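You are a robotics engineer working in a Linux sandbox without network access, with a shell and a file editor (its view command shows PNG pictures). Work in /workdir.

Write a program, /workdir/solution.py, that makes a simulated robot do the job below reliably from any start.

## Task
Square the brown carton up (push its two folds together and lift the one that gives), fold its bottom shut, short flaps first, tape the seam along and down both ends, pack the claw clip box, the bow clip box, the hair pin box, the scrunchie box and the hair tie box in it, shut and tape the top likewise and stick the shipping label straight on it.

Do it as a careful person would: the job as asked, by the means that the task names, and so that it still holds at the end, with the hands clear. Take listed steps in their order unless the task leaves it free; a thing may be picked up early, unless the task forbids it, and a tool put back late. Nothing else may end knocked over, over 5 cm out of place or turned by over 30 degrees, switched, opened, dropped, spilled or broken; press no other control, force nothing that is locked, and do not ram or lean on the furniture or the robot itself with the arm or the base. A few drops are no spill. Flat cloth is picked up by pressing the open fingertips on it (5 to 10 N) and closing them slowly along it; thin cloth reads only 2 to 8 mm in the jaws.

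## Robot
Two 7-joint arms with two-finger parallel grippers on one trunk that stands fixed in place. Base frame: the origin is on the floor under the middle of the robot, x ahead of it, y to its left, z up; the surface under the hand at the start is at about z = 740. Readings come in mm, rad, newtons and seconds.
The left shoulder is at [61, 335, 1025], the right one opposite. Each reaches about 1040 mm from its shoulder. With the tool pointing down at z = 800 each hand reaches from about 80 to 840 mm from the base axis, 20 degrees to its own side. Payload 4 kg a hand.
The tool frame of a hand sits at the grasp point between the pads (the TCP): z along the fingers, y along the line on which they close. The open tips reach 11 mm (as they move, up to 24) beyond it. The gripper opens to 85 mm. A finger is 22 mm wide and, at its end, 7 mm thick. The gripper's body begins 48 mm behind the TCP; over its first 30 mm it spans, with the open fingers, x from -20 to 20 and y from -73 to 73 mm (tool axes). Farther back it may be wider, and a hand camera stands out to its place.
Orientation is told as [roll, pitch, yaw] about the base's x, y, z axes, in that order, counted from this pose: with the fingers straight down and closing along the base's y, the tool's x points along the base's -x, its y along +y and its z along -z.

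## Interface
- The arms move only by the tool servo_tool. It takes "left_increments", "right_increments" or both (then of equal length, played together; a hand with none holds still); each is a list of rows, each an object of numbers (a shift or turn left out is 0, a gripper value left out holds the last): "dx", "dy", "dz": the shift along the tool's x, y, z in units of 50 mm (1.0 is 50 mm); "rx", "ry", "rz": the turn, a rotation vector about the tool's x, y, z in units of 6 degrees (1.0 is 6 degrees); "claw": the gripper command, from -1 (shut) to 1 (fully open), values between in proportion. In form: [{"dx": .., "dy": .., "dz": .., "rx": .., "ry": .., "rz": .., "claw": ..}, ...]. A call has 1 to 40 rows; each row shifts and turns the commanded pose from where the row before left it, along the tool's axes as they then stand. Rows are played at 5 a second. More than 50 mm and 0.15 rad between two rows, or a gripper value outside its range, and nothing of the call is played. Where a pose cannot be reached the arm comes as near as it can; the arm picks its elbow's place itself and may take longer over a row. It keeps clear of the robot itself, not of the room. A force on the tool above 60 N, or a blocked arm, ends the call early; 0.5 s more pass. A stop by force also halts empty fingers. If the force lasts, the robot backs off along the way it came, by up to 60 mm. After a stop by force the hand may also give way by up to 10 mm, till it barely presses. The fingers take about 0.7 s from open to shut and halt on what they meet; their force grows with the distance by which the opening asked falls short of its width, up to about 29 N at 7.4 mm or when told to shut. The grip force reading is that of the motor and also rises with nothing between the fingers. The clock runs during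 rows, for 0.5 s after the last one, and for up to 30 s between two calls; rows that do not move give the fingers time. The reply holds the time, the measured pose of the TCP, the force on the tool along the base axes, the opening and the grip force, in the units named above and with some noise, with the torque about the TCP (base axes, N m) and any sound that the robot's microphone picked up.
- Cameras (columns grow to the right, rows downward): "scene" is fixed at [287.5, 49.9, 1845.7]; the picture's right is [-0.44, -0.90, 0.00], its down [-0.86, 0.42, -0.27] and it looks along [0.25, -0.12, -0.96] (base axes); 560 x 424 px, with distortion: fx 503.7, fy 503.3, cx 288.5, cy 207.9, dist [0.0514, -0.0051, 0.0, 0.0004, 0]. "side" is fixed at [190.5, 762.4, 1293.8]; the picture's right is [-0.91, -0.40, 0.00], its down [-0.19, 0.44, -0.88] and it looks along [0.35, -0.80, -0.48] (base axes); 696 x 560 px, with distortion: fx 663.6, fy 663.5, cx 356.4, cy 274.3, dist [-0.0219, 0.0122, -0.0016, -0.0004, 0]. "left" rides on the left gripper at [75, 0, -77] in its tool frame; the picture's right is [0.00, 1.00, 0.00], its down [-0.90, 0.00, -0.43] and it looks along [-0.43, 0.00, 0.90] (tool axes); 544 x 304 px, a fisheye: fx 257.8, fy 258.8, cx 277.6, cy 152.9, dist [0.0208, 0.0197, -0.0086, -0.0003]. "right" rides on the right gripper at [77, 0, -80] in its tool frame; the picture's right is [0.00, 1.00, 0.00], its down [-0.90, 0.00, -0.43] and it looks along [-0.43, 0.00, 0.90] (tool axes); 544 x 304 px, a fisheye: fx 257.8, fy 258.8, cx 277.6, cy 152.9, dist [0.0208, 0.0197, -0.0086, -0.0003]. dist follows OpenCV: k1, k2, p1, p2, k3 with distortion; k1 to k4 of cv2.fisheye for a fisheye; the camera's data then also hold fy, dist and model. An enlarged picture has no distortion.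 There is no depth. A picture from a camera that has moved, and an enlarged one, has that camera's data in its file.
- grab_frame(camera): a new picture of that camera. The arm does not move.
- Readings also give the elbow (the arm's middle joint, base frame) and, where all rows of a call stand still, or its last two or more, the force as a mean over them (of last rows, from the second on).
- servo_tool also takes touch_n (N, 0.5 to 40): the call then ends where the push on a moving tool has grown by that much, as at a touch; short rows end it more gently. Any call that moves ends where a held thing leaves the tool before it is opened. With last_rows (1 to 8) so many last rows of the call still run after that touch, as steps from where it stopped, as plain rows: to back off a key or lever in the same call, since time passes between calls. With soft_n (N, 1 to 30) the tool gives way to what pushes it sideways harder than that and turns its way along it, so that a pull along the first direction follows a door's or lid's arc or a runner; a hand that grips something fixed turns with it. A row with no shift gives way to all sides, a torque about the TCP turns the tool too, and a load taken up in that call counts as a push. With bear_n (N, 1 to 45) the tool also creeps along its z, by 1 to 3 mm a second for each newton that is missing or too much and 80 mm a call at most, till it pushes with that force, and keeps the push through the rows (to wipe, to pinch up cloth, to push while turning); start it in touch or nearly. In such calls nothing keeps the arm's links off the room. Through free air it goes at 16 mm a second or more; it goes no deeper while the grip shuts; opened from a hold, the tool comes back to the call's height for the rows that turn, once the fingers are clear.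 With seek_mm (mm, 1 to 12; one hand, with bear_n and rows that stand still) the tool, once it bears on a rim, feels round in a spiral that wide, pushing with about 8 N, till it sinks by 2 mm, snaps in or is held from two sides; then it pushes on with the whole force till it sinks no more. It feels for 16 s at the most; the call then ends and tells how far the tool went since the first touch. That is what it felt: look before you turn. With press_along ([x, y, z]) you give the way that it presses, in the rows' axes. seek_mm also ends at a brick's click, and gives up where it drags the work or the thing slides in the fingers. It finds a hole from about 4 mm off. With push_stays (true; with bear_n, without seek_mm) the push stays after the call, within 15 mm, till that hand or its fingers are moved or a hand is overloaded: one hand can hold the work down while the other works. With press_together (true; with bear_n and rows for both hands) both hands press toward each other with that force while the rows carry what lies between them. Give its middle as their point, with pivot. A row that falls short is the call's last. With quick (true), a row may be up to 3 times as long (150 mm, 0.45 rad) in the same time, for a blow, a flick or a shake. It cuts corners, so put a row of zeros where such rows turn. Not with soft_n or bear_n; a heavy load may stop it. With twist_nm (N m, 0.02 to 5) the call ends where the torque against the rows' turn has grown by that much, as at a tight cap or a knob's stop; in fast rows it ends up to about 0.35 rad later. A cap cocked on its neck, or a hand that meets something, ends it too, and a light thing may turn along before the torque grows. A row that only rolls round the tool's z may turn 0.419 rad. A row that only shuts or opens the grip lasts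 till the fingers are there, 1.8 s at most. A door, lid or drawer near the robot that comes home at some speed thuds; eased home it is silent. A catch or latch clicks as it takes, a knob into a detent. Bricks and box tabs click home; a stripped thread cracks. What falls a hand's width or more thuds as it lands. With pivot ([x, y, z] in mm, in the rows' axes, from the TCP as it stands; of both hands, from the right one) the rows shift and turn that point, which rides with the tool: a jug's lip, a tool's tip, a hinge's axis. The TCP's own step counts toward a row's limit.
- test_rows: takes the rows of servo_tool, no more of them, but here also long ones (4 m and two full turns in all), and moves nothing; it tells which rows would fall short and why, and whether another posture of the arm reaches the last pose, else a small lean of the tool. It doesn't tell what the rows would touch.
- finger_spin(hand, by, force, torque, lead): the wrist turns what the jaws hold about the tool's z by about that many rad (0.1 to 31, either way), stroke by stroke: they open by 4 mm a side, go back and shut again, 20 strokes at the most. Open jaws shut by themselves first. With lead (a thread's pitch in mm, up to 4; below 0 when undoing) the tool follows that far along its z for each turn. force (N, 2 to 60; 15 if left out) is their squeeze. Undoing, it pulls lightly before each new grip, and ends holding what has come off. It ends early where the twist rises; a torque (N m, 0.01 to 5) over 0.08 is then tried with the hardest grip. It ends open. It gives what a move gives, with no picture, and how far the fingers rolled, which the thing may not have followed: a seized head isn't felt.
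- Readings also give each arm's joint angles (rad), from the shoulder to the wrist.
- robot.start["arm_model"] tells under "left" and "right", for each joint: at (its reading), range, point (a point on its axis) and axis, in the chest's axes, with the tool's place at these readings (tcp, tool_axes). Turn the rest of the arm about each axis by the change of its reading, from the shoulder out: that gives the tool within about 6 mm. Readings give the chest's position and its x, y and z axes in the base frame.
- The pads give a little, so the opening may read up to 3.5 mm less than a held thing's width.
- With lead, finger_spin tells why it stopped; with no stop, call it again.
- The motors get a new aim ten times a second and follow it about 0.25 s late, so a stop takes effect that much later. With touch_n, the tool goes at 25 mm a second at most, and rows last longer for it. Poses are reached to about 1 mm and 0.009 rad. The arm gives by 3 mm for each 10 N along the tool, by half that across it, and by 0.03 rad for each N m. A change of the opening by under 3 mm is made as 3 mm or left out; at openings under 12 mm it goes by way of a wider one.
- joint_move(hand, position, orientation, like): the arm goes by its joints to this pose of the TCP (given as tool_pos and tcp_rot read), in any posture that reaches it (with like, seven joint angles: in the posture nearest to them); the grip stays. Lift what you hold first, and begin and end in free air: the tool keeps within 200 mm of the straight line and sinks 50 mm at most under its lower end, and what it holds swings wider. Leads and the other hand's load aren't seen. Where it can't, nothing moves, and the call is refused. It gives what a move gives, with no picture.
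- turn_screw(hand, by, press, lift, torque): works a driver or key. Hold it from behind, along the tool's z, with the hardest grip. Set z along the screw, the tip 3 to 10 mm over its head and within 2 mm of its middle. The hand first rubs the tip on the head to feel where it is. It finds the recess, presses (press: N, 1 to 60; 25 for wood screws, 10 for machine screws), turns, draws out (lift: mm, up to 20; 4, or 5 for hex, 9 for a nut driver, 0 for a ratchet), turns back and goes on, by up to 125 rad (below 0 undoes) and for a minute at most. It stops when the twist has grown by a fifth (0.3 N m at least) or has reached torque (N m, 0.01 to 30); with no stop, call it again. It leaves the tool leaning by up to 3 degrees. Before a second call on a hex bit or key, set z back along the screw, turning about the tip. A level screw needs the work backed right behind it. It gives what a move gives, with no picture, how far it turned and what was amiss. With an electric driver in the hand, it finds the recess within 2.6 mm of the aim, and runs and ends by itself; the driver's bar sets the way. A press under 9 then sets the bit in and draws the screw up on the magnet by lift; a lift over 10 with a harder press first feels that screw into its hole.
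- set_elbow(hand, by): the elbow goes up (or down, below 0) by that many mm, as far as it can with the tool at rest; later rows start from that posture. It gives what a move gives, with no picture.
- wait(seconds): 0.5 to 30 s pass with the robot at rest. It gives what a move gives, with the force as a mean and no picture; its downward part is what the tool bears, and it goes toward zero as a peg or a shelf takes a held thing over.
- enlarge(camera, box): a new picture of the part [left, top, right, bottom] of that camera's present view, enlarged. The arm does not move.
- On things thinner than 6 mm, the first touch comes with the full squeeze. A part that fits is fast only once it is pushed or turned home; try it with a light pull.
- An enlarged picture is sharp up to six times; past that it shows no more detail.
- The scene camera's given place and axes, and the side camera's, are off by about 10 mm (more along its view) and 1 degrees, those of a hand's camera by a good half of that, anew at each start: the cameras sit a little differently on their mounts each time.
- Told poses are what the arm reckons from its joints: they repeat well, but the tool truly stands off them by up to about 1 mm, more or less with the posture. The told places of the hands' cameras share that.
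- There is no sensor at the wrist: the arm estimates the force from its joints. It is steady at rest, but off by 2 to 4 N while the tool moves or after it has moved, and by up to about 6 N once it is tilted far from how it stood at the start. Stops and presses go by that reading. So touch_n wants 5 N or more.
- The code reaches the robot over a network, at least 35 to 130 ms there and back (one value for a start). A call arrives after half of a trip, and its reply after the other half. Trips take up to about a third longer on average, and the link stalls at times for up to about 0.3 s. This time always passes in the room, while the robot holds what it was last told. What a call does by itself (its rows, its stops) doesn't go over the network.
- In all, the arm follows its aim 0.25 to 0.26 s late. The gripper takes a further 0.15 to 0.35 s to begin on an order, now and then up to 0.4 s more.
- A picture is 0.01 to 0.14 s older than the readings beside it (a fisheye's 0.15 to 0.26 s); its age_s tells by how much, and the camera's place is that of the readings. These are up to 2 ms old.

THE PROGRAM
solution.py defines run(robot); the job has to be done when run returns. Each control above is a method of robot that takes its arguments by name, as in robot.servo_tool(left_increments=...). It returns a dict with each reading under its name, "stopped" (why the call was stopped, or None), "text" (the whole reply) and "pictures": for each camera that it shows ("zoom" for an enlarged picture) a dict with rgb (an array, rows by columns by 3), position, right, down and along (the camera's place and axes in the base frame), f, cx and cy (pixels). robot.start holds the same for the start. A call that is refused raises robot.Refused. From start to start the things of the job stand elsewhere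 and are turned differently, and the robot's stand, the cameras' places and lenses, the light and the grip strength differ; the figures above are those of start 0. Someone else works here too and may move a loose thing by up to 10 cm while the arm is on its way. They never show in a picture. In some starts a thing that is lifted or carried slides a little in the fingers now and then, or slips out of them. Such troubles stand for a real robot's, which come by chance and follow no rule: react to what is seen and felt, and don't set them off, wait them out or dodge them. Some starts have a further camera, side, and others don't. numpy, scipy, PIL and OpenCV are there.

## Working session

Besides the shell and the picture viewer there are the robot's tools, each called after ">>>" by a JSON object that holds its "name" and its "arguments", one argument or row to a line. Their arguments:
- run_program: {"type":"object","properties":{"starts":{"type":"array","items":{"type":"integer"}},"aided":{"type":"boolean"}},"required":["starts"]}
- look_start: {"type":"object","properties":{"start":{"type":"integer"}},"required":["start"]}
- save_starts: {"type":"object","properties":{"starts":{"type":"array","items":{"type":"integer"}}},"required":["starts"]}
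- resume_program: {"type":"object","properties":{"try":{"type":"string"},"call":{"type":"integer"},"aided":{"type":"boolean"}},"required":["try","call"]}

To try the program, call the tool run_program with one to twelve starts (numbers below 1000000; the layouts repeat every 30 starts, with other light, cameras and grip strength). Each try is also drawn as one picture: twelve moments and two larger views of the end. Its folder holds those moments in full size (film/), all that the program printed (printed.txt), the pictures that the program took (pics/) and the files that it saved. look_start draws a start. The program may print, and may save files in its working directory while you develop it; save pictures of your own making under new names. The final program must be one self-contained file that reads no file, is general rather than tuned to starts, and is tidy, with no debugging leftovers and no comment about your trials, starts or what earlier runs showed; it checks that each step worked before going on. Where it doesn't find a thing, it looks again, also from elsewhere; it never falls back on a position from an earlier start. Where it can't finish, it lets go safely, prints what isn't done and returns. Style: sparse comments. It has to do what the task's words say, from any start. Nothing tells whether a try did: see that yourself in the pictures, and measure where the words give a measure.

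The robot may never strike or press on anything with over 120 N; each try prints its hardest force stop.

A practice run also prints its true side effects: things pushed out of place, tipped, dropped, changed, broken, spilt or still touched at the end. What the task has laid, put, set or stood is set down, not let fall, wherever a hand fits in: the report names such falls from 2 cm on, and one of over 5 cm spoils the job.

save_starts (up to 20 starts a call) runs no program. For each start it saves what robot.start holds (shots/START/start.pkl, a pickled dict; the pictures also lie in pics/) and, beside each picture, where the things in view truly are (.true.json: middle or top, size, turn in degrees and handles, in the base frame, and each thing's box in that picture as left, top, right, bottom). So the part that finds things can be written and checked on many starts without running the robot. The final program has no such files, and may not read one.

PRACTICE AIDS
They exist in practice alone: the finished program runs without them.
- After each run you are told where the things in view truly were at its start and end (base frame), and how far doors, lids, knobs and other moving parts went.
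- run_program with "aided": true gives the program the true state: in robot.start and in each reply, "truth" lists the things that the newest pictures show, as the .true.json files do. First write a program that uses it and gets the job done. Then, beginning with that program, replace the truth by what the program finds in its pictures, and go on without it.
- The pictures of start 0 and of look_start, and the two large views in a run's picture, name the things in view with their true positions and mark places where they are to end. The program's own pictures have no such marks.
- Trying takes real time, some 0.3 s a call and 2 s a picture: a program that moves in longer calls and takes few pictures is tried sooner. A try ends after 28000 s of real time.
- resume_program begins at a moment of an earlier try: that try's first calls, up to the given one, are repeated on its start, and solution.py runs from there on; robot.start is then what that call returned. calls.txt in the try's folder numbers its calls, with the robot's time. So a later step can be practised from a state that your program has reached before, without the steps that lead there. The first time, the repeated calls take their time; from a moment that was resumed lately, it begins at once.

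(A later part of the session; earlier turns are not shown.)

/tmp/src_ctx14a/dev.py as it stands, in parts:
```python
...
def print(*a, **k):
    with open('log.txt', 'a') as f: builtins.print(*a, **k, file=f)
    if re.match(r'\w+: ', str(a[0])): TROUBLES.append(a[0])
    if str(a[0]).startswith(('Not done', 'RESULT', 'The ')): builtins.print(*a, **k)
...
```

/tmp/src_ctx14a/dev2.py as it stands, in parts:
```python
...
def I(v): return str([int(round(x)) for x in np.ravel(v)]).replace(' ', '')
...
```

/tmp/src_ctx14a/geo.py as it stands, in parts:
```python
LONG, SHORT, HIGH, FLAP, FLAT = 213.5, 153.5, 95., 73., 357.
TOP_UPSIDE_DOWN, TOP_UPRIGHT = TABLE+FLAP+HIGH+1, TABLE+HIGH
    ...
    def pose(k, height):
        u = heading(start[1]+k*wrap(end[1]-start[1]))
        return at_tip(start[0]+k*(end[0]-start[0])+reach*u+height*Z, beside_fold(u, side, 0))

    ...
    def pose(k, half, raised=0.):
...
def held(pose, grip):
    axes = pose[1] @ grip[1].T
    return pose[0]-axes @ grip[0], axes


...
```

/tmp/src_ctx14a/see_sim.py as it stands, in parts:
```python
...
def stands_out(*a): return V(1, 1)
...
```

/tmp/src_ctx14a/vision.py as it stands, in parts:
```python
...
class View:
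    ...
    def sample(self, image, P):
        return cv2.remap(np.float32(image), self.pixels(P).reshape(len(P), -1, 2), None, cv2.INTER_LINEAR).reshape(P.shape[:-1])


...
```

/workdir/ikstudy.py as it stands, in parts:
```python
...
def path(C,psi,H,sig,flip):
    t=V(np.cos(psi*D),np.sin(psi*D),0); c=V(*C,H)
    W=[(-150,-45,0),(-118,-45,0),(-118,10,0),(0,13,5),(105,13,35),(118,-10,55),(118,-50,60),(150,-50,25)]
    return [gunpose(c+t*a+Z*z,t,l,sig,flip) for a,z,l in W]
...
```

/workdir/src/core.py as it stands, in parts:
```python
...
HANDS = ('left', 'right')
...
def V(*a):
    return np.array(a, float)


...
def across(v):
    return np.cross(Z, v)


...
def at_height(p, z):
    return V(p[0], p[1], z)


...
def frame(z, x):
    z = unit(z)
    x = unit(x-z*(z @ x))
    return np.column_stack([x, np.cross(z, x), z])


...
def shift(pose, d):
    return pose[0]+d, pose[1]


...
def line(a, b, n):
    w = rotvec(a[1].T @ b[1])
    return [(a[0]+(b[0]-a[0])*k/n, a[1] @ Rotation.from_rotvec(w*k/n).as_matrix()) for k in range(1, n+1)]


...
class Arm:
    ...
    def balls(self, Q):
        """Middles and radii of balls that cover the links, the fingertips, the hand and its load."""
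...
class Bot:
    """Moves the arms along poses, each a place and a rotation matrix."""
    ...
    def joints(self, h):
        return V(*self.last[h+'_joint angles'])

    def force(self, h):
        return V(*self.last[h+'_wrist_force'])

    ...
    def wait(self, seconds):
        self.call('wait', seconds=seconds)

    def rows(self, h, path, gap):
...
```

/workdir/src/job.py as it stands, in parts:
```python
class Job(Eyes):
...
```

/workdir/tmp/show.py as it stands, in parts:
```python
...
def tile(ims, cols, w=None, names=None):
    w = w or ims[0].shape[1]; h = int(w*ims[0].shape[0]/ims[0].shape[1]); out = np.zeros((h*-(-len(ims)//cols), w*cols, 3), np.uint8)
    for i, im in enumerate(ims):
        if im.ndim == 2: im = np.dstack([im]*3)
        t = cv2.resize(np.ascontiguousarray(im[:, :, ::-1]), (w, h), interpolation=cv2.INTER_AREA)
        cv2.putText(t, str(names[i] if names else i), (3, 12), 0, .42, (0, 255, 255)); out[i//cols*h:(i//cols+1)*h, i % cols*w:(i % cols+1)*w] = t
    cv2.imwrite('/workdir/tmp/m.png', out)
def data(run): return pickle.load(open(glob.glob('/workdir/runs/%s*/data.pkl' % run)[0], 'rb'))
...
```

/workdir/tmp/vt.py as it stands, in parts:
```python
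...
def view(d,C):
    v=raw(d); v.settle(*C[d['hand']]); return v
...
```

```bash
cd /workdir && grep -v "^    jm" runs/086_start205/log.txt | grep -n "seam_is\|^#5\|^#15\|^tape_seam" | cut -c1-170; cat tmp/t2.py; grep -n "def stands_out" -A14 src/*.py
```

```text
42:#5 tape the bottom t=457
61:    seam_is_taped @43+3 True [96]
129:#15 tape the top t=1217
147:    seam_is_taped @103+3 False [89]
148:tape_seam: the tape does not run along the seam and down both ends
167:    seam_is_taped @113+3 False [95]
168:tape_seam: the tape does not run along the seam and down both ends
184:    seam_is_taped @123+3 True [97]
import sys; sys.path[:0]=['tmp','.']
from vt import *
ims=[]; names=[]
for run in sys.argv[1:]:
    D=data(run)
    for i,d in enumerate(D):
        if d['tag']!='seam_is_taped': continue
        me=d['me']; v=view(d,me['mount']); t=-me['axis']; n=t if d['hand']=='left' else -t
        top=TOP_UPSIDE_DOWN if me['roll']==90 else TOP_UPRIGHT
        end=at_height(me['place'],top)+LONG/2*n; g=across(n)
        a,b=np.meshgrid(np.arange(-50,50,.5),np.arange(-5,95,.5))
        P=end+a[...,None]*g-b[...,None]*Z
        im=np.dstack([v.sample(v.rgb[...,c],P) for c in range(3)]); im=np.uint8(np.clip(im*140/im.mean(),0,255))
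        for z in range(0,91,10): im[10+2*z,:8+6*(z%50==0)]=(0,255,0)
        ims.append(im); names.append('%s %s %d'%(run[-2:],'far' if d['hand']=='left' else 'first',me['roll']))
tile(ims,8,180,names)
src/see_sim.py:6:def stands_out(*a): return V(1, 1)
src/see_sim.py-7-def wood_tint(v): return 0
src/see_sim.py-8-def fit_mount(v): c = TRUTH['brown carton']; return np.r_[(V(*c['centre'])+75*heading(c['yaw']))[:2], c['yaw'], np.zeros(6)], 1
src/see_sim.py-9-def largest(v, z, name): return 0, V(*TRUTH['brown carton' if name == 'card' else name]['centre'])
src/see_sim.py-10-def table_corners(v): return V(LAYOUT[0], LAYOUT[1], 0), 0
src/see_sim.py-11-def find_leaflet(v): l = TRUTH['carton leaflet']; R = turn(Z, l['yaw']); return (at_height(l['centre'], TABLE)-96*R[:, 1], R), 1
src/see_sim.py-12-def find_tray(v): t = TRUTH['white order tray']; return at_height(t['centre'], 0), t['yaw']
src/see_sim.py-13-def search_label(v): l = TRUTH['shipping label']; yield (V(*l['centre']), turn(Z, l['yaw']+90)), 1
src/see_sim.py-14-def search_gun(v): g = TRUTH['blue tape gun']; G = turn(Z, g['yaw']); yield (at_height(g['handles'][0], GUN_AXIS)+G @ V(235, -30, 0), G), 1
src/see_sim.py-15-def search_box(v, name, f): b = TRUTH[name]; yield (V(*b['centre']), turn(Z, b['yaw'])), 1
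src/see_sim.py-16-def search_carton(v, place, axis, rolls, shear, flaps): yield (place, axis, rolls[0], shear, flaps), 1
src/see_sim.py-17-class NoView:
src/see_sim.py-18-    def settle(s, *a): pass
src/see_sim.py-19-    def within(s, *a): return s
src/see_sim.py-20-class Eyes(Eyes):
--
src/shapes.py:155:def stands_out(view, spots, aside):
src/shapes.py-156-    """How much the colour at each spot differs from that on both sides of it."""
src/shapes.py-157-
src/shapes.py-158-    def colour(steps):
src/shapes.py-159-        around = spots[:, None]+np.outer(steps, aside)
src/shapes.py-160-        return np.stack([view.sample(image, around).mean(1) for image in (view.tint.real, view.tint.imag, view.light)], 1)
src/shapes.py-161-
src/shapes.py-162-    middle = colour(np.arange(-8, 9, 2))
src/shapes.py-163-    return np.minimum(*[norm(middle-colour(side*np.arange(42, 59, 2))) for side in (1, -1)])
```

```bash
cd /workdir && python3 tmp/t2.py 086_start207 086_start205 && cat tmp/vt.py | head -50
```

```text
import sys, time, os; sys.path[:0]=['tmp','.']
from show import *
from off import load
G=load('src/core.py','src/geo.py','src/vision.py',*(['src/shapes.py'] if os.path.exists('src/shapes.py') else [])); G['DEBUG']=1; G['DBG']={}; globals().update(G)
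np.set_printoptions(precision=1, suppress=True, linewidth=200)
RUNS=[f[5:].split('/')[0] for f in sorted(glob.glob('runs/05[5-9]*/data.pkl'))]
def raw(d): return View(d['pic'],d['pose'],d['gap'])
def flat_truth(T):
    c=T['brown carton']; return V(*(V(*c['centre'])+75*heading(c['yaw']))[:2],c['yaw'])
def cal(run, show=False):
    f='tmp/cal_%s.pkl'%run
    if not os.path.exists(f):
        D=data(run); C={}; x0=flat_truth(D[11]['truth'])
        for h in HANDS:
            vs=[raw(d) for d in D if d['tag']=='survey' and d['hand']==h]; w=wood_tint(vs)
            vs+=[raw(d) for d in D[12:15] if d['hand']==h and np.abs(flat_truth(d['truth'])-x0).max()<.1 and 'brown carton' in d['seen']]
            [v.settle(np.zeros(6),w,25) for v in vs]
            x,q=fit_mount(vs); C[h]=x[3:],w
            if show: print(len(vs),x[:3]-x0,x[3:],'%.3f'%q,end=' | ')
        pickle.dump(C,open(f,'wb'))
    return pickle.load(open(f,'rb'))
def view(d,C):
    v=raw(d); v.settle(*C[d['hand']]); return v
def overlay(v,parts,colour=(0,255,0),im=None,k=2):
    im=cv2.resize(np.uint8(np.clip(v.rgb*1.4,0,255)),None,fx=k,fy=k,interpolation=cv2.INTER_CUBIC) if im is None else im
    D=cv2.resize(np.float32(v.outside(parts,v.rays)),None,fx=k,fy=k); im[np.abs(D)<.3]=colour; return im
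def carton_truth(d):
    T=d['truth']; c=T['brown carton']; roll=d['me']['roll']; n='brown carton '; side='bottom' if roll<180 else 'top'
    if not all(n+k in T for k in ('back wall','left wall')): return None
    m=(V(*c['centre'])+T[n+'back wall']['centre'])/2; yaw=c['yaw']
    if roll in (90,270): yaw=bearing(d['me']['axis'])+wrap(yaw-bearing(d['me']['axis']),180)
    return V(m[0],m[1],yaw,T[n+'left wall']['now'],*[T.get(n+k+' '+side+' flap',{'now':0})['now'] for k in ('left','right','front','back')])
```

View /workdir/tmp/m.png

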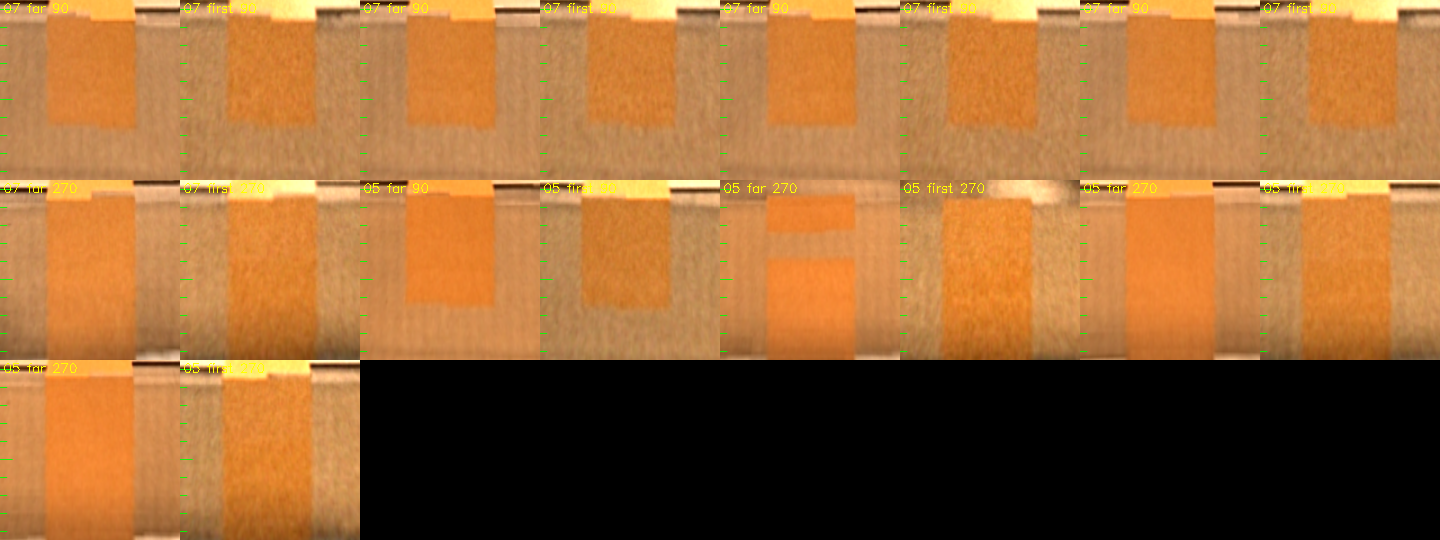

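```bash
cd /workdir && cat > tmp/t3.py <<'EOF'
import sys; sys.path[:0]=['tmp','.']
from vt import *
ims=[]; names=[]
for run in sorted(f[5:].split('/')[0] for a in sys.argv[1:] for f in glob.glob('runs/%s*/data.pkl'%a)):
    D=data(run)
    for i,d in enumerate(D):
        if d['tag']!='seam_is_taped' or d['hand']!='left': continue
        me=d['me']; t=-me['axis']; g=across(me['axis'])
        top=TOP_UPSIDE_DOWN if me['roll']==90 else TOP_UPRIGHT; middle=at_height(me['place'],top)
        v=view(D[i-1],me['mount'])
        s=stands_out(v, middle+np.outer(range(-90, 91, 15), t), g); out=[np.quantile(s,.2)]
        for k,n in ((i,t),(i+1,-t)):
            out.append(stands_out(view(D[k],me['mount']), middle+LONG/2*n-np.outer((20,30),Z), g).min())
        print(run[-6:], me['roll'], (np.array(out)*100).astype(int), end=' | ')
        if out[0]<.22:
            b,a=np.meshgrid(np.arange(-115,115,1.),np.arange(-80,80,1.)); P=middle+a[...,None]*g+b[...,None]*t
            ims.append(np.uint8(np.clip(np.dstack([v.sample(v.rgb[...,c],P) for c in range(3)]),0,255))); names.append('%s %.2f'%(run[-3:],out[0]))
    print()
tile(ims,5,230,names)
EOF
python3 tmp/t3.py 086 075; grep -v "^    jm" runs/086_start205/log.txt | sed -n '129,165p' | grep "go\|grip\|hold" | cut -c1-140; grep -n "TAPE_\|def taping" -A1 src/geo.py | head -50
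```

```text
art118 90 [57 53 51] | art118 270 [55 56 45] | 
art121 90 [52 50 53] | art121 270 [43 50 48] | 

art126 90 [57 51 44] | art126 270 [56 47 39] | 
art131 90 [55 55 71] | art131 270 [56 58 54] | 
art134 90 [57 52 43] | art134 270 [56 48 38] | 
art135 90 [48 52 56] | art135 270 [39 58 46] | 
tart67 90 [61 51 48] | tart67 270 [57 53 48] | 
tart98 90 [61 55 45] | tart98 270 [56 55 48] | 
tart99 90 [60 55 50] | tart99 270 [60 54 36] | 
art181 90 [55 49 55] | art181 270 [52 56 49] | 
art182 90 [53 51 53] | art182 270 [41 54 49] | 
art186 90 [57 46 48] | art186 270 [61 51 43] | 
art188 90 [57 60 51] | art188 270 [56 57 35] | 
art194 90 [61 64 47] | art194 270 [59 56 35] | 
art198 90 [55 58 55] | art198 270 [56 51 47] | 
art201 90 [50 54 42] | art201 270 [45 54 46] | 
art205 90 [48 57 57] | art205 270 [50  2 50] | art205 270 [ 2 55 46] | art205 270 [45 55 49] | 
art207 90 [ 3 55 55] | art207 90 [ 3 57 50] | art207 90 [ 4 60 52] | art207 90 [51 60 54] | art207 270 [49 49 47] | 
art208 90 [58 47 54] | art208 270 [56 53 51] | 
    see_grip @99 35.2 [-191.4   30.     8.4] gap 22.1 true 37.6 191.1 4.4 []
hold_seam t=1272 l[0,0,-3] r[-6,2,16] btf=82 bw=91 ftf=87 lbf=90 ltf=93 lw=89 rtf=91 | c[554,-200,787] y-121 t90
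    see_grip @101 35.2 [-191.5   30.     8.3] gap 22.1 true 37.3 191.2 4.0 []
      go [-1,0,9] [-1,0,10] [0,4,16] 2 False
      go [2,-2,12] [4,0,-2] [-2,2,17] 3 True
      go [0,-3,12] [3,0,-2] [-2,2,17] 3 True
    see_grip @109 35.3 [-191.8   30.     8.2] gap 22.1 true 37.3 192.3 4.6 []
hold_seam t=1461 l[-1,-1,-3] r[-5,0,18] btf=84 bw=91 ftf=87 lbf=90 ltf=93 lw=89 rtf=91 | c[553,-199,787] y-121 t90
    see_grip @111 35.4 [-191.8   30.     8.2] gap 22.1 true 37.8 192.4 4.5 []
      go [-1,0,4] [-1,0,5] [1,0,9] 4 False
      go [4,-3,4] [5,1,-3] [-3,1,14] 11 True
      go [2,-2,4] [4,1,-2] [-3,1,15] 11 True
179:TAPE_START = (-148, 0, 0), (-142, -42, 0), (-130, -42, 0)
180:TAPE_FIRST_END = (-109, -42, 0), (-110, -2, 0), (-116, 10, 0), (-112, 18, 0), (-100, 18, 0), (-100, 7.5, 0), (-68, 7.5, 0)
181:TAPE_TOP = (20, 7.5, 10), (95, 8, 40)
182:TAPE_FAR_END = (104, 8, 50), (112, 13, 52), (124, 8, 57), (126, -14, 62), (108, -16, 62), (108, -51, 62)
183:TAPE_LEAVE = (150, -50, 44), (155, 60, 25), (60, 70, 0)
184:TAPE_PASS = TAPE_START, TAPE_FIRST_END, TAPE_TOP, TAPE_FAR_END, TAPE_LEAVE
185-
--
187:def taping(place, t, top, grip, *stretches):
188-    return [holding(at_height(place+a*t, top+z), hanging(t, tilt), grip) for s in stretches for a, z, tilt in s]
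```

View /workdir/tmp/m.png

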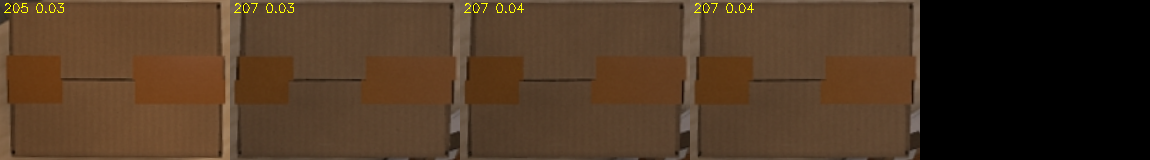

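```bash
cd /workdir && for r in 207 188 182 181; do echo == $r; grep -v "^    jm" runs/086_start$r/log.txt | grep "^      go\|seam_is\|^tape_seam\|stage\|^hold_seam" | cut -c1-120 | sed 's/bbf.*//; s/btf.*//' | head -42| tr -s ' ' | awk '{printf "%s |", $0} /seam_is|tape_seam/ {print ""}'; echo; done; sed -n 120,200p src/geo.py
```

```text
== 207
 stage right margin 4 |hold_seam t=534 l[0,0,-6] r[-1,-1,10]  | go [0,0,4] [-2,0,1] [-1,0,13] 5 False | go [5,1,6] [9,1,-5] [-3,0,16] 11 True | go [3,2,6] [6,0,-8] [-2,0,16] 11 True | seam_is_taped @46+3 False [93] |
tape_seam: the tape does not run along the seam and down both ends |
 stage right margin 4 |hold_seam t=710 l[0,0,-6] r[-3,-3,15]  | go [-2,1,5] [-2,0,1] [-1,0,12] 4 False | go [3,2,4] [7,2,-3] [-3,1,16] 12 True | go [0,2,4] [8,1,-6] [-3,1,16] 12 True | seam_is_taped @56+3 False [92] |
tape_seam: the tape does not run along the seam and down both ends |
 stage right margin 3 |hold_seam t=888 l[0,0,-6] r[-2,-2,13]  | go [-1,-1,10] [-2,-1,6] [0,0,13] 4 False | go [3,-3,10] [8,0,-4] [-4,1,16] 6 True | go [1,-2,9] [7,0,-7] [-4,1,16] 6 True | seam_is_taped @66+3 False [92] |
tape_seam: the tape does not run along the seam and down both ends |
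 stage right margin 1 |hold_seam t=1062 l[2,0,-6] r[-1,-2,11]  | go [0,1,3] [-2,1,-1] [1,-1,10] 4 False | go [6,-2,4] [8,0,-4] [-4,1,15] 14 False | go [4,0,4] [5,0,-8] [-4,1,15] 14 False | go [3,0,4] [5,1,-6] [-3,1,15] 14 False | go [3,0,4] [6,-1,-7] [-3,1,15] 14 True | seam_is_taped @76+3 True [92] |
hold_seam t=1818 l[0,1,-6] r[-2,-1,11]  | go [0,1,4] [-2,0,3] [0,1,9] 5 False | go [6,1,3] [7,1,-5] [-1,1,12] 15 True | go [4,2,3] [6,-1,-8] [-1,1,12] 15 True | seam_is_taped @136+3 True [93] |

== 188
hold_seam t=570 l[-1,-3,-2] r[0,0,8]  | go [1,1,3] [-3,-1,4] [4,0,6] 5 False | go [4,2,3] [2,-3,-4] [-4,1,11] 14 False | go [3,1,2] [1,-2,-6] [-4,1,11] 14 False | go [2,1,3] [1,-2,-4] [-4,1,11] 14 False | go [2,1,2] [3,-2,-5] [-4,1,11] 14 True | seam_is_taped @43+3 True [95] |
hold_seam t=1457 l[0,-3,-3] r[-1,0,9]  |tape_seam: left hand out of reach, approached as far as the arm can: row 4 (row 4: joint 3, 7 at its end (1 is at the sh |
hold_seam t=1553 l[0,-2,-3] r[1,0,0]  |tape_seam: the right arm has no clear way |
hold_seam t=1648 l[-1,-4,-3] r[0,0,9]  |tape_seam: left hand out of reach, approached as far as the arm can: row 4 (row 4: joint 3, 7 at its end (1 is at the sh |
hold_seam t=1761 l[-1,-4,-2] r[-1,0,10]  |tape_seam: left hand out of reach, approached as far as the arm can: row 3 (row 3: joint 3, 7 at its end (1 is at the sh |
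hold_seam t=1869 l[-1,-3,-4] r[0,0,9]  | go [-1,-1,3] [-3,-3,5] [1,0,8] 4 False | go [6,2,-2] [5,-4,-1] [-3,0,11] 16 True | go [4,1,-3] [1,-5,-4] [-3,0,11] 16 True | seam_is_taped @128+3 True [97] |

== 182
 stage left margin -8 |hold_seam t=585 l[0,0,-4] r[-1,-1,10]  | go [-1,1,4] [-1,0,5] [0,0,9] 4 False | go [4,-1,1] [8,0,-2] [-5,0,12] 15 False | go [3,-1,0] [6,0,-2] [-5,0,12] 15 False | go [3,-1,0] [4,1,-4] [-5,0,12] 15 False | go [2,-1,1] [4,0,-3] [-5,0,12] 15 True | seam_is_taped @46+3 True [96] |
hold_seam t=1395 l[1,0,-3] r[-1,-2,9]  | go [0,1,4] [-1,1,5] [1,1,6] 4 False | go [7,0,3] [6,0,-1] [-3,4,11] 14 True | go [5,0,2] [5,-1,-3] [-2,4,11] 14 True | seam_is_taped @109+3 True [97] |

== 181
 stage right margin 9 |hold_seam t=576 l[1,2,-4] r[1,0,11]  | go [0,2,3] [1,0,4] [3,-1,9] 5 False | go [3,1,1] [7,1,-1] [-5,-1,10] 15 False | go [1,2,0] [5,0,-3] [-5,-1,10] 15 False | go [1,3,0] [7,0,-2] [-4,-1,10] 15 False | go [1,2,0] [5,0,-4] [-5,-1,10] 15 True | seam_is_taped @46+3 True [93] |
hold_seam t=1355 l[2,1,-5] r[-2,-1,11]  | go [1,1,2] [0,0,4] [1,1,10] 5 False | go [5,2,2] [6,0,-1] [-4,1,13] 15 True | go [3,1,2] [4,0,-4] [-4,0,13] 15 True | seam_is_taped @110+3 True [94] |


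def beside_seam(place, t, top):
    g = across(t)
    return at_tip(at_height(place+10*t-58*g, top+4), turn(g, -15) @ frame(lean(g, Z, 55)[:, 2], t))


def gun_grip(slant, reach=181., depth=3.):
    """The tool's pose in the gun's axes, which stand at the roller: x from the handle, z along the roller."""
    return V(-reach, 30, depth), frame(X*np.sin(slant*DEG)-Z*np.cos(slant*DEG), X)


SAGGED = gun_grip(38, 194)


def gun_balls(grip):
    """Balls that cover the gun, in the tool's axes."""
    balls = V((0, 0, 0, 28), (-108, 58, 0, 56), (-275, 30, 0, 25))
    return np.c_[(balls[:, :3]-grip[0]) @ grip[1], balls[:, 3]]


def holding(origin, axes, grip):
    return origin+axes @ grip[0], axes @ grip[1]


def held(pose, grip):
    axes = pose[1] @ grip[1].T
    return pose[0]-axes @ grip[0], axes


def off_its_edge(gun, home, side, about):
    """Takes a gun that stands on its edge by the roll, and sets it down leaning toward its proper side."""
    up = np.sign(gun[1][2, 1])
    grip = V(-110, 56+34*up, 0), frame(-up*Y, side*X)
    middle, axes = home[0]+home[1] @ V(-150, 30, 0), turn(Z, about) @ home[1] @ turn(X, 50*up)
    pick = holding(*gun, grip)
    rest = holding(at_height(middle-axes @ V(-150, 30, 0), TABLE+68-37*up), axes, grip)
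    return [shift(pick, -110*pick[1][:, 2]), pick], [pick], [shift(pick, 130*Z), shift(rest, 130*Z), rest, shift(rest, -90*rest[1][:, 2])]


def off_its_back(gun, home, side, about):
    """Raises the end of the handle till the gun hangs from it, and lays the gun back on its other side."""

    def pose(where, rise, x, slant=0., lift=0.):
        along, nose = level(where[1][:, 0]), at_height(where[0]+30*where[1][:, 1], GUN_AXIS+lift)
        nose[0] -= min(rise, 40)*np.interp(nose[0], (600, 740), (0, 2))
        return nose-262*turn(across(along), rise) @ along, turn(across(along), -slant) @ frame(-Z, x*along)

    first, last = pose(gun, 60, side, 0, 110), pose(home, 65, -side, 10, 90)
    halfway = (first[0]+last[0])/2, turn(Z, about) @ line(first, last, 2)[0][1]
    down = [pose(home, rise, -side, rise*.65) for rise in range(65, -1, -13)]
    return ([pose(gun, 0, side, 0, 110), pose(gun, 0, side)], [pose(gun, rise, side) for rise in range(20, 81, 20)],
            [first, halfway, last, shift(down[0], 90*Z), *down, shift(down[-1], 120*Z)])


def hanging(t, tilt):
    return frame(across(t), -(Z*np.cos(tilt*DEG)+t*np.sin(tilt*DEG)))


# Places of the roller: along the seam, above the top, and the gun's tilt.
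TAPE_START = (-148, 0, 0), (-142, -42, 0), (-130, -42, 0)
TAPE_FIRST_END = (-109, -42, 0), (-110, -2, 0), (-116, 10, 0), (-112, 18, 0), (-100, 18, 0), (-100, 7.5, 0), (-68, 7.5, 0)
TAPE_TOP = (20, 7.5, 10), (95, 8, 40)
TAPE_FAR_END = (104, 8, 50), (112, 13, 52), (124, 8, 57), (126, -14, 62), (108, -16, 62), (108, -51, 62)
TAPE_LEAVE = (150, -50, 44), (155, 60, 25), (60, 70, 0)
TAPE_PASS = TAPE_START, TAPE_FIRST_END, TAPE_TOP, TAPE_FAR_END, TAPE_LEAVE


def taping(place, t, top, grip, *stretches):
    return [holding(at_height(place+a*t, top+z), hanging(t, tilt), grip) for s in stretches for a, z, tilt in s]


def before_taping(place, t, top, grip):
    return holding(at_height(place-120*t+110*across(t), top+60), hanging(t, 0), grip)


def toppling(box, size, spot, way, side):
    (middle, axes), i = box, np.abs(box[1][2, :2]).argmax()
    up, n = axes[:, i]*np.sign(axes[2, i]), way*axes[:, 2]
    grip = at_tip(-12*Z, frame(-Z, side*Y), size[2])
    leaning = turn(Z, bearing(n)) @ turn(Y, np.arctan(size[2]/size[i])/DEG+11)
    pick = holding(middle+up*size[i]/2, frame(up+Z, n), grip)
```

```bash
cd /workdir && sed -n 108,120p src/geo.py && cat > exp/tp1.py <<'EOF'

_call3 = Bot.call
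def _tp_call(self, name, **a):
    r = _call3(self, name, **a)
    if name == 'servo_tool' and any(f.name == 'run_tape' for f in traceback.extract_stack()) and self.aim['left'][0][2] < 1250:
        extra = [l[:110] for l in r['text'].split('\n') if not re.match(r'(t|left_\w+|right_\w+|left_joint angles|right_joint angles|chest \w+):', l)]
        F = frame(Z, -self.axis); arm = self.arm['left']; q = self.joints('left')
        roller = (held(self.pose('left'), self.in_hand)[0]-at_height(self.place, self.top())) @ F
        B, rr = arm.balls(q[None]); C, cr = self.arm['right'].balls(self.joints('right')[None]); d = cdist(B[0], C[0])-rr[:, None]-cr
        print('      call', list(a)[0][0], len(list(a.values())[0]), 'roller', roller.round(1), 'F', I(self.force('left') @ F), 'lim %.2f' % np.minimum(q-arm.low, arm.high-q).min(), 'apart %.0f' % d.min(), np.unravel_index(d.argmin(), d.shape), extra)
    return r
Bot.call = _tp_call
_attempt3 = Job.attempt
Job.attempt = lambda self, step, *a: print('RESULT once', suppress_all(step, *a)) or True
def suppress_all(step, *a):
    try: step(*a)
    except Failed as e: return str(e)
EOF
python3 build.py real resume=086_start207:5 LAST=6 add=exp/tp1.py
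```

```text
    g, slope, out = across(t), np.interp(angle, (0, 80), (72, slope)), np.interp(angle, (30, 80), (55, 46))
    return [on_flap(at_height(place, top-2)-n*(SHORT/2+aside), n, angle, lean(n, Z, slope), out) for n in (-g, g)]


def in_long_flaps(place, t, top, angle):
    g = across(t)
    return [on_flap(at_height(place, top-2)+n*SHORT/2, n, angle, lean(-n, Z, 75), 58) for n in (g, -g)]


def on_seam(place, t, top, along, aside):
    return at_tip(at_height(place+along*t, top), turn(t, aside) @ frame(-Z, t), 50)


/workdir/runs/086_start207 t 482.4
248 482.4 s wait
249 482.5 s grab_frame
```

>>> {"name": "resume_program", "arguments": {
  "try": "086_start207",
  "call": 249,
  "aided": true
}}

```text
start 207: the program ran to its end; ended at 649 s after 77 calls; force stops 0; side effects: none; picture: runs/087_start207/film.png
truly, at the start (base frame, mm): brown carton middle [395.0, -72.0, 742.0], turned -80.0 degrees; claw clip box middle [360.0, -456.0, 761.0], turned 13.0 degrees; brown carton inside top [355.0, -79.0, 818.0], turned -80.0 degrees; bow clip box middle [456.0, -439.0, 757.0], turned 8.0 degrees; hair pin box middle [369.0, -523.0, 754.0], turned 9.0 degrees; scrunchie box middle [482.0, -540.0, 761.0], turned 15.0 degrees; hair tie box middle [383.0, -586.0, 758.0], turned 12.0 degrees; shipping label middle [436.0, 317.0, 815.0], turned -117.0 degrees; brown carton left top flap middle [468.0, -29.0, 748.0], turned to 0.0 degrees (shut 90.0, open 0.0); brown carton front top flap middle [477.0, -59.0, 742.0], turned to 0.0 degrees (shut 90.0, open 0.0); brown carton left wall middle [390.0, -43.0, 748.0], turned to 2.0 degrees (shut 90.0, open 0.0); white order tray middle [419.0, -511.0, 747.0], turned 11.0 degrees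; brown carton back top flap middle [502.0, -206.0, 751.0], turned to 0.0 degrees (shut 90.0, open 0.0); brown carton back wall middle [419.0, -220.0, 751.0], turned to 178.0 degrees (shut 90.0, open 0.0); brown carton left bottom flap middle [311.0, -56.0, 748.0], turned to 0.0 degrees (shut 90.0, open 0.0); brown carton front bottom flap middle [312.0, -86.0, 742.0], turned to 0.0 degrees (shut 90.0, open 0.0)
truly, at the end (base frame, mm): brown carton middle [393.0, -113.0, 861.0], turned -118.0 degrees; claw clip box middle [360.0, -456.0, 761.0], turned 13.0 degrees; brown carton inside top [461.0, -149.0, 901.0], turned -118.0 degrees; bow clip box middle [456.0, -439.0, 757.0], turned 8.0 degrees; hair pin box middle [369.0, -523.0, 754.0], turned 9.0 degrees; scrunchie box middle [482.0, -540.0, 761.0], turned 15.0 degrees; hair tie box middle [383.0, -586.0, 758.0], turned 12.0 degrees; shipping label middle [436.0, 317.0, 815.0], turned -117.0 degrees; brown carton right bottom flap middle [428.0, -212.0, 899.0], turned to 96.5 degrees (shut 90.0, open 0.0); brown carton right wall middle [409.0, -245.0, 861.0], turned to 88.2 degrees (shut 90.0, open 0.0); brown carton back bottom flap middle [493.0, -172.0, 907.0], turned to 90.5 degrees (shut 90.0, open 0.0); brown carton front bottom flap middle [427.0, -131.0, 907.0], turned to 90.3 degrees (shut 90.0, open 0.0); brown carton back wall middle [526.0, -190.0, 861.0], turned to 91.8 degrees (shut 90.0, open 0.0); brown carton right top flap middle [409.0, -245.0, 782.0], turned to -0.0 degrees (shut 90.0, open 0.0); brown carton left bottom flap middle [491.0, -90.0, 902.0], turned to 91.4 degrees (shut 90.0, open 0.0); brown carton back top flap middle [526.0, -189.0, 778.0], turned to 0.8 degrees (shut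 90.0, open 0.0)
truly, parts that move: brown carton left top flap turns from 90 (shut) to 0 (open) degrees: 0 at the start, 0 to 0 on the way, -0 at the end; brown carton front top flap turns from 90 (shut) to 0 (open) degrees: 0 at the start, -0.1 to 0.8 on the way, 0.7 at the end; brown carton left wall turns from 90 (shut) to 0 (open) degrees: 2 at the start, 2 to 90.7 on the way, 88.2 at the end; brown carton back top flap turns from 90 (shut) to 0 (open) degrees: 0 at the start, 0 to 0.9 on the way, 0.8 at the end; brown carton back wall turns from 90 (shut) to 0 (open) degrees: 178 at the start, 47.5 to 178 on the way, 91.8 at the end; brown carton left bottom flap turns from 90 (shut) to 0 (open) degrees: 0 at the start, 0 to 144 on the way, 91.4 at the end; brown carton front bottom flap turns from 90 (shut) to 0 (open) degrees: 0 at the start, 0 to 90.3 on the way, 90.3 at the end; brown carton right wall turns from 90 (shut) to 0 (open) degrees: 2 at the start, 2 to 132.5 on the way, 88.2 at the end
RESULT once None
RESULT 234 s real, 0 troubles:
```

```bash
cd /workdir && grep -v "^    jm" runs/087*/log.txt | tail -32 | cut -c1-330
```

```text
      call r 17 roller [-119.2   99.8   61.2] F [1,0,-5] lim 0.52 apart 29 (np.int64(10), np.int64(0)) ["right joints allow a turn about the tool's z of: [3.84, -3.491]"]
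hold_seam t=535 l[0,1,-5] r[0,0,11] bbf=90 bw=92 fbf=90 lbf=90 lw=88 rbf=96 | c[393,-113,861] y-118 t90
    see_grip @5 43.5 [-193.    30.    -1.4] gap 22.0 true 42.5 193.4 0.9 []
      call l 13 roller [-129.2    1.   -42.3] F [-1,0,-7] lim 0.68 apart 33 (np.int64(6), np.int64(0)) ["left joints allow a turn about the tool's z of: [1.396, -4.538]"]
      call l 40 roller [-73.7   1.   12.1] F [-1,0,2] lim 0.67 apart 14 (np.int64(15), np.int64(3)) ["left joints allow a turn about the tool's z of: [1.222, -2.793]", 'heard: rip, rip, rip, rip']
      call l 2 roller [-67.8   1.5  12. ] F [-1,2,1] lim 0.68 apart 12 (np.int64(15), np.int64(3)) ["left joints allow a turn about the tool's z of: [1.222, -2.793]", 'heard: rip']
      go [-1,2,4] [-1,2,1] [2,-1,10] 5 False
      call r 5 roller [-67.3   1.3  10.2] F [-1,1,1] lim 0.68 apart 24 (np.int64(15), np.int64(3)) ["right joints allow a turn about the tool's z of: [3.491, -3.491]"]
      call r 9 roller [-66.9   1.6  10.2] F [-2,0,1] lim 0.68 apart 50 (np.int64(14), np.int64(10)) ["right joints allow a turn about the tool's z of: [4.363, -2.967]"]
      call r 9 roller [-66.9   1.6  10.1] F [-2,0,1] lim 0.68 apart 52 (np.int64(14), np.int64(10)) ["right joints allow a turn about the tool's z of: [4.363, -2.967]"]
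      call l 40 roller [42.3  0.1 10.7] F [-3,0,8] lim 0.71 apart 13 (np.int64(14), np.int64(10)) ["left joints allow a turn about the tool's z of: [1.396, -6.283]", 'heard: rip, rip, rip, rip']
      call l 21 roller [95.8  1.5 11.2] F [1,1,1] lim 0.64 apart 67 (np.int64(13), np.int64(7)) ["left joints allow a turn about the tool's z of: [1.222, -6.283]", 'heard: rip, rip, rip']
      call l 40 roller [127.8   1.7 -11. ] F [2,2,-6] lim 0.66 apart 97 (np.int64(13), np.int64(7)) ["left joints allow a turn about the tool's z of: [1.047, -6.283]"]
      call l 21 roller [116.9   0.7 -54.3] F [8,1,-5] lim 0.61 apart 103 (np.int64(13), np.int64(7)) ["left joints allow a turn about the tool's z of: [1.047, -6.283]", 'heard: rip, rip']
      go [5,1,1] [8,1,-5] [-3,1,16] 14 False
      call l 11 roller [115.9   0.7 -52.8] F [7,0,-8] lim 0.57 apart 96 (np.int64(14), np.int64(11)) ["left joints allow a turn about the tool's z of: [1.222, -6.283]"]
      go [4,1,1] [7,0,-8] [-2,1,16] 14 False
      call l 4 roller [116.    1.1 -52. ] F [5,2,-7] lim 0.57 apart 91 (np.int64(14), np.int64(7)) ["left joints allow a turn about the tool's z of: [1.222, -6.283]"]
      go [3,1,1] [5,2,-7] [-3,1,16] 14 False
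      call l 4 roller [116.2   1.4 -52. ] F [6,1,-6] lim 0.56 apart 84 (np.int64(14), np.int64(7)) ["left joints allow a turn about the tool's z of: [1.222, -4.712]", 'heard: snap']
      go [3,2,1] [6,1,-6] [-2,1,16] 14 True
      call l 8 roller [152.    1.9 -49.8] F [1,0,-7] lim 0.61 apart 106 (np.int64(14), np.int64(11)) ["left joints allow a turn about the tool's z of: [1.047, -6.283]"]
      call l 18 roller [60.4  1.4 70.1] F [1,1,-5] lim 0.76 apart 28 (np.int64(14), np.int64(10)) ["left joints allow a turn about the tool's z of: [1.047, -5.236]"]
      call r 3 roller [60.7  1.7 70.1] F [1,0,-6] lim 0.76 apart 12 (np.int64(14), np.int64(10)) ["right joints allow a turn about the tool's z of: [4.363, -2.967]"]
      call r 3 roller [60.7  1.7 70.1] F [1,0,-6] lim 0.76 apart 26 (np.int64(14), np.int64(10)) ["right joints allow a turn about the tool's z of: [4.014, -2.793]"]
run_tape t=596 l[0,1,-6] r[-2,2,1] bbf=90 bw=92 fbf=90 lbf=91 lw=88 rbf=96 rw=88 | c[393,-113,861] y-118 t90
put_gun_back t=628 l[-1,-1,-2] r[1,1,0] fbf=90 lbf=91 lw=88 rbf=96 rw=88 | c[393,-113,861] y-118 t90
    see_gun @6 [318,124,769] up [0,0,10] err [-3,-1,0] 0.0 tilt 0 [98]
    see_carton @7 roll 90 [459,-152] yaw -118 shear 88 flaps [90,90,90,90] err [-1,0] -0.3 true 88 [91,96,90,90] [91]
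    seam_is_taped @7+3 True [91]
RESULT once None
RESULT 234 s real, 0 troubles: 
```

```bash
cd /workdir && for r in 207 205; do grep -v "^    jm" runs/086_start$r/log.txt | grep -A3 "^      go.* [0-9] False" | cut -c1-100 | tr -s ' ' | tr '\n' '|' | sed 's/--/\n/g'; echo; done; awk '$2>555 && $2<585' runs/086_start207/calls.txt; awk '$1>555 && $1<585' runs/086_start207/elbow.txt
```

```text
 go [0,0,4] [-2,0,1] [-1,0,13] 5 False| go [5,1,6] [9,1,-5] [-3,0,16] 11 True| go [3,2,6] [6,0,-8] [-2,0,16] 11 True|run_tape t=595 l[1,-1,-5] r[-1,0,0] bbf=90 bw=92 fbf=90 lbf=90 lw=88 rbf=96 rw=88 | c[393,-113,861] |
| go [-2,1,5] [-2,0,1] [-1,0,12] 4 False| go [3,2,4] [7,2,-3] [-3,1,16] 12 True| go [0,2,4] [8,1,-6] [-3,1,16] 12 True|run_tape t=770 l[1,3,-6] r[0,1,1] bbf=90 bw=92 fbf=90 lbf=90 lw=88 rbf=96 | c[394,-114,861] y-118 t9|
| go [-1,-1,10] [-2,-1,6] [0,0,13] 4 False| go [3,-3,10] [8,0,-4] [-4,1,16] 6 True| go [1,-2,9] [7,0,-7] [-4,1,16] 6 True|run_tape t=948 l[0,0,-7] r[-1,0,0] bbf=90 bw=92 fbf=90 lbf=90 lw=88 rbf=96 rw=88 | c[394,-113,861] y|
| go [0,1,3] [-2,1,-1] [1,-1,10] 4 False| go [6,-2,4] [8,0,-4] [-4,1,15] 14 False| go [4,0,4] [5,0,-8] [-4,1,15] 14 False| go [3,0,4] [5,1,-6] [-3,1,15] 14 False|
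| go [0,1,4] [-2,0,3] [0,1,9] 5 False| go [6,1,3] [7,1,-5] [-1,1,12] 15 True| go [4,2,3] [6,-1,-8] [-1,1,12] 15 True|run_tape t=1877 l[0,0,-6] r[-2,1,1] btf=90 ftf=90 ltf=94 lw=88 rtf=90 rw=88 | c[528,-200,787] y-122 |
 go [-1,1,4] [-1,0,4] [1,2,9] 5 False| go [4,0,-1] [6,1,-1] [-3,3,14] 15 False| go [2,1,-1] [6,0,-2] [-3,2,14] 15 False| go [1,1,-1] [4,0,-4] [-3,3,14] 15 False|
| go [-1,0,9] [-1,0,10] [0,4,16] 2 False| go [2,-2,12] [4,0,-2] [-2,2,17] 3 True| go [0,-3,12] [3,0,-2] [-2,2,17] 3 True|run_tape t=1333 l[0,0,-3] r[-1,1,2] btf=50 fbf=90 ftf=52 ltf=93 lw=89 rtf=91 rw=89 | c[553,-199,787]|
| go [-1,0,4] [-1,0,5] [1,0,9] 4 False| go [4,-3,4] [5,1,-3] [-3,1,14] 11 True| go [2,-2,4] [4,1,-2] [-3,1,15] 11 True|run_tape t=1521 l[0,1,-1] r[-2,-1,1] btf=90 fbf=90 ftf=90 ltf=93 lw=89 rtf=91 rw=89 | c[554,-198,787|
| go [0,1,4] [-2,0,4] [1,1,7] 4 False| go [6,1,2] [6,1,-2] [-2,1,12] 14 True| go [4,1,1] [4,1,-3] [-2,1,11] 14 True|run_tape t=1695 l[0,1,-3] r[0,1,1] btf=90 fbf=90 ftf=90 ltf=93 lw=89 rtf=91 rw=89 | c[555,-196,787] |
289 555.4 s servo_tool
290 564.1 s servo_tool
291 568.9 s servo_tool
292 577.4 s servo_tool
293 582.2 s servo_tool
294 584.9 s servo_tool
```

```bash
cd /workdir && sed -n 283,296p runs/086_start207/calls.txt | tr '\n' '|'; echo; sed -n 283,297p runs/086_start207/calls.txt >/dev/null;  awk '$1>530 && $1<600' runs/086_start207/elbow.txt; sed -n '/^#5/,/^tape_seam/p' runs/086_start207/log.txt | cut -c1-130; grep -n "" runs/087*/calls.txt | sed -n '32,50p' | tr '\n' '|'
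```

```text
283 538.4 s servo_tool|284 547.1 s servo_tool|285 548.1 s servo_tool|286 549.7 s servo_tool|287 550.7 s servo_tool|288 553.0 s servo_tool|289 555.4 s servo_tool|290 564.1 s servo_tool|291 568.9 s servo_tool|292 577.4 s servo_tool|293 582.2 s servo_tool|294 584.9 s servo_tool|295 587.3 s servo_tool|296 592.6 s servo_tool|
534 0.25 -377 -376 -743
551 0.03 -377 -377 -743
553 0.98 -508 -509 -743
555 0.09 -514 -512 -743
594 0.07 -508 -507 -743
595 0.43 -473 -473 -743
598 1.44 -454 -453 -743
#5 tape the bottom t=482
    see_carton @39 roll 90 [458,-152] yaw -118 shear 88 flaps [90,90,51,52] err [-1,0] -0.4 true 88 [88,96,51,52] [93]
    see_gun @40 [321,125,769] up [0,0,10] err [-2,-1,0] 0.5 tilt 0 [98]
    confirm tape gun [0,1,0] 0.96
take_gun t=509 l[0,0,-6] r[0,0,0] bbf=52 fbf=51 lbf=88 lw=88 rbf=96 | c[393,-113,861] y-118 t90
    jm l [ 479.  149. 1114.] [ 0.1  0.1 -0.7  1.9  0.9  1.  -0.4]
    jm l [ 524.  203. 1326.] [ 0.1 -0.  -0.8  1.6  1.2  1.2  0.4]
    jm l [ 458.  -52. 1281.] [ 0.5  0.3 -1.1  1.4  1.4  1.4  1. ]
    jm l [ 287. -230. 1223.] [ 0.8  0.6 -1.3  1.3  1.5  1.6  1.7]
    see_grip @42 41.9 [-193.2   30.     0.4] gap 22.0 true 42.2 193.1 0.9 []
    stage right margin 4
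    confirm carton [2,1,0] 0.94
hold_seam t=534 l[0,0,-6] r[-1,-1,10] bbf=90 bw=92 fbf=90 lbf=90 lw=88 rbf=96 | c[393,-113,861] y-118 t90
    see_grip @44 42.7 [-192.8   30.    -0.5] gap 22.0 true 42.2 193.2 1.1 []
      go [0,0,4] [-2,0,1] [-1,0,13] 5 False
      go [5,1,6] [9,1,-5] [-3,0,16] 11 True
      go [3,2,6] [6,0,-8] [-2,0,16] 11 True
run_tape t=595 l[1,-1,-5] r[-1,0,0] bbf=90 bw=92 fbf=90 lbf=90 lw=88 rbf=96 rw=88 | c[393,-113,861] y-118 t90
    jm l [ 486.  -20. 1307.] [ 0.1  0.2 -1.2  1.4  1.2  1.2  1.3]
    jm l [ 455.  110. 1412.] [ 0.  -0.2 -0.9  1.5  1.1  1.1  0.5]
    jm l [ 463.   99. 1160.] [ 0.1 -0.  -0.8  1.8  0.8  0.9 -0.3]
    jm l [368. 123. 962.] [ 0.1  0.1 -0.8  2.1  0.5  0.7 -1.2]
put_gun_back t=627 l[0,-1,0] r[1,-1,1] fbf=90 lbf=90 lw=88 rbf=96 rw=88 | c[393,-113,861] y-118 t90
    see_gun @45 [319,125,769] up [0,0,10] err [-2,-1,0] 0.6 tilt 0 [98]
    see_carton @46 roll 90 [459,-152] yaw -118 shear 88 flaps [90,90,90,90] err [-1,0] -0.3 true 88 [90,96,90,90] [93]
    seam_is_taped @46+3 False [93]
tape_seam: the tape does not run along the seam and down both ends
32:32 55.0 s servo_tool|33:33 57.2 s servo_tool|34:34 58.2 s wait|35:35 58.3 s grab_frame|36:36 63.6 s servo_tool|37:37 66.8 s servo_tool|38:38 67.8 s wait|39:39 67.9 s grab_frame|40:40 71.3 s servo_tool|41:41 72.3 s wait|42:42 72.4 s grab_frame|43:43 74.8 s servo_tool|44:44 75.8 s wait|45:45 75.9 s grab_frame|46:46 76.8 s servo_tool|47:47 78.8 s servo_tool|48:48 79.9 s wait|49:49 79.9 s grab_frame|50:50 81.0 s servo_tool|
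```

```bash
cd /workdir && cat src/core.py > solution.py && cat >> solution.py <<'EOF'
def run(robot):
    start = dict(robot.start)
    class B(Bot):
        def __init__(s): s.robot, s.last = robot, start; s.aim = {h: s.pose(h) for h in HANDS}
        def call(s, name, **a):
            r = getattr(robot, name)(**a); s.last = r; return r
    b = B()
    def show(tag, r):
        b.wait(1); print(tag, (r['stopped'] or '')[:150], 'left z', b.pose('left')[0][2], 'F', b.force('left')[2])
    def move(h, d, n, **o):
        b.aim[h] = b.pose(h); return b.call('servo_tool', **{h+'_increments': b.rows(h, line(b.aim[h], shift(b.aim[h], d), n), None)}, **o)
    show('start', start)
    show('lift', move('right', 25*Z, 5))
    show('lift more', move('right', 25*Z, 5))
    show('press', move('left', -3*Z, 2))
    show('set_elbow', b.call('set_elbow', hand='right', by=20))
    r = b.last; show('joint_move', b.call('joint_move', hand='right', position=(V(*r['right_tool_pos'])+10*Z).tolist(), orientation=r['right_tcp_rot'], like=r['right_joint angles']))
    show('touch', move('right', -70*Z, 20, touch_n=8))
    show('up', move('right', 30*Z, 5))
EOF
```

```text
(no output)
```

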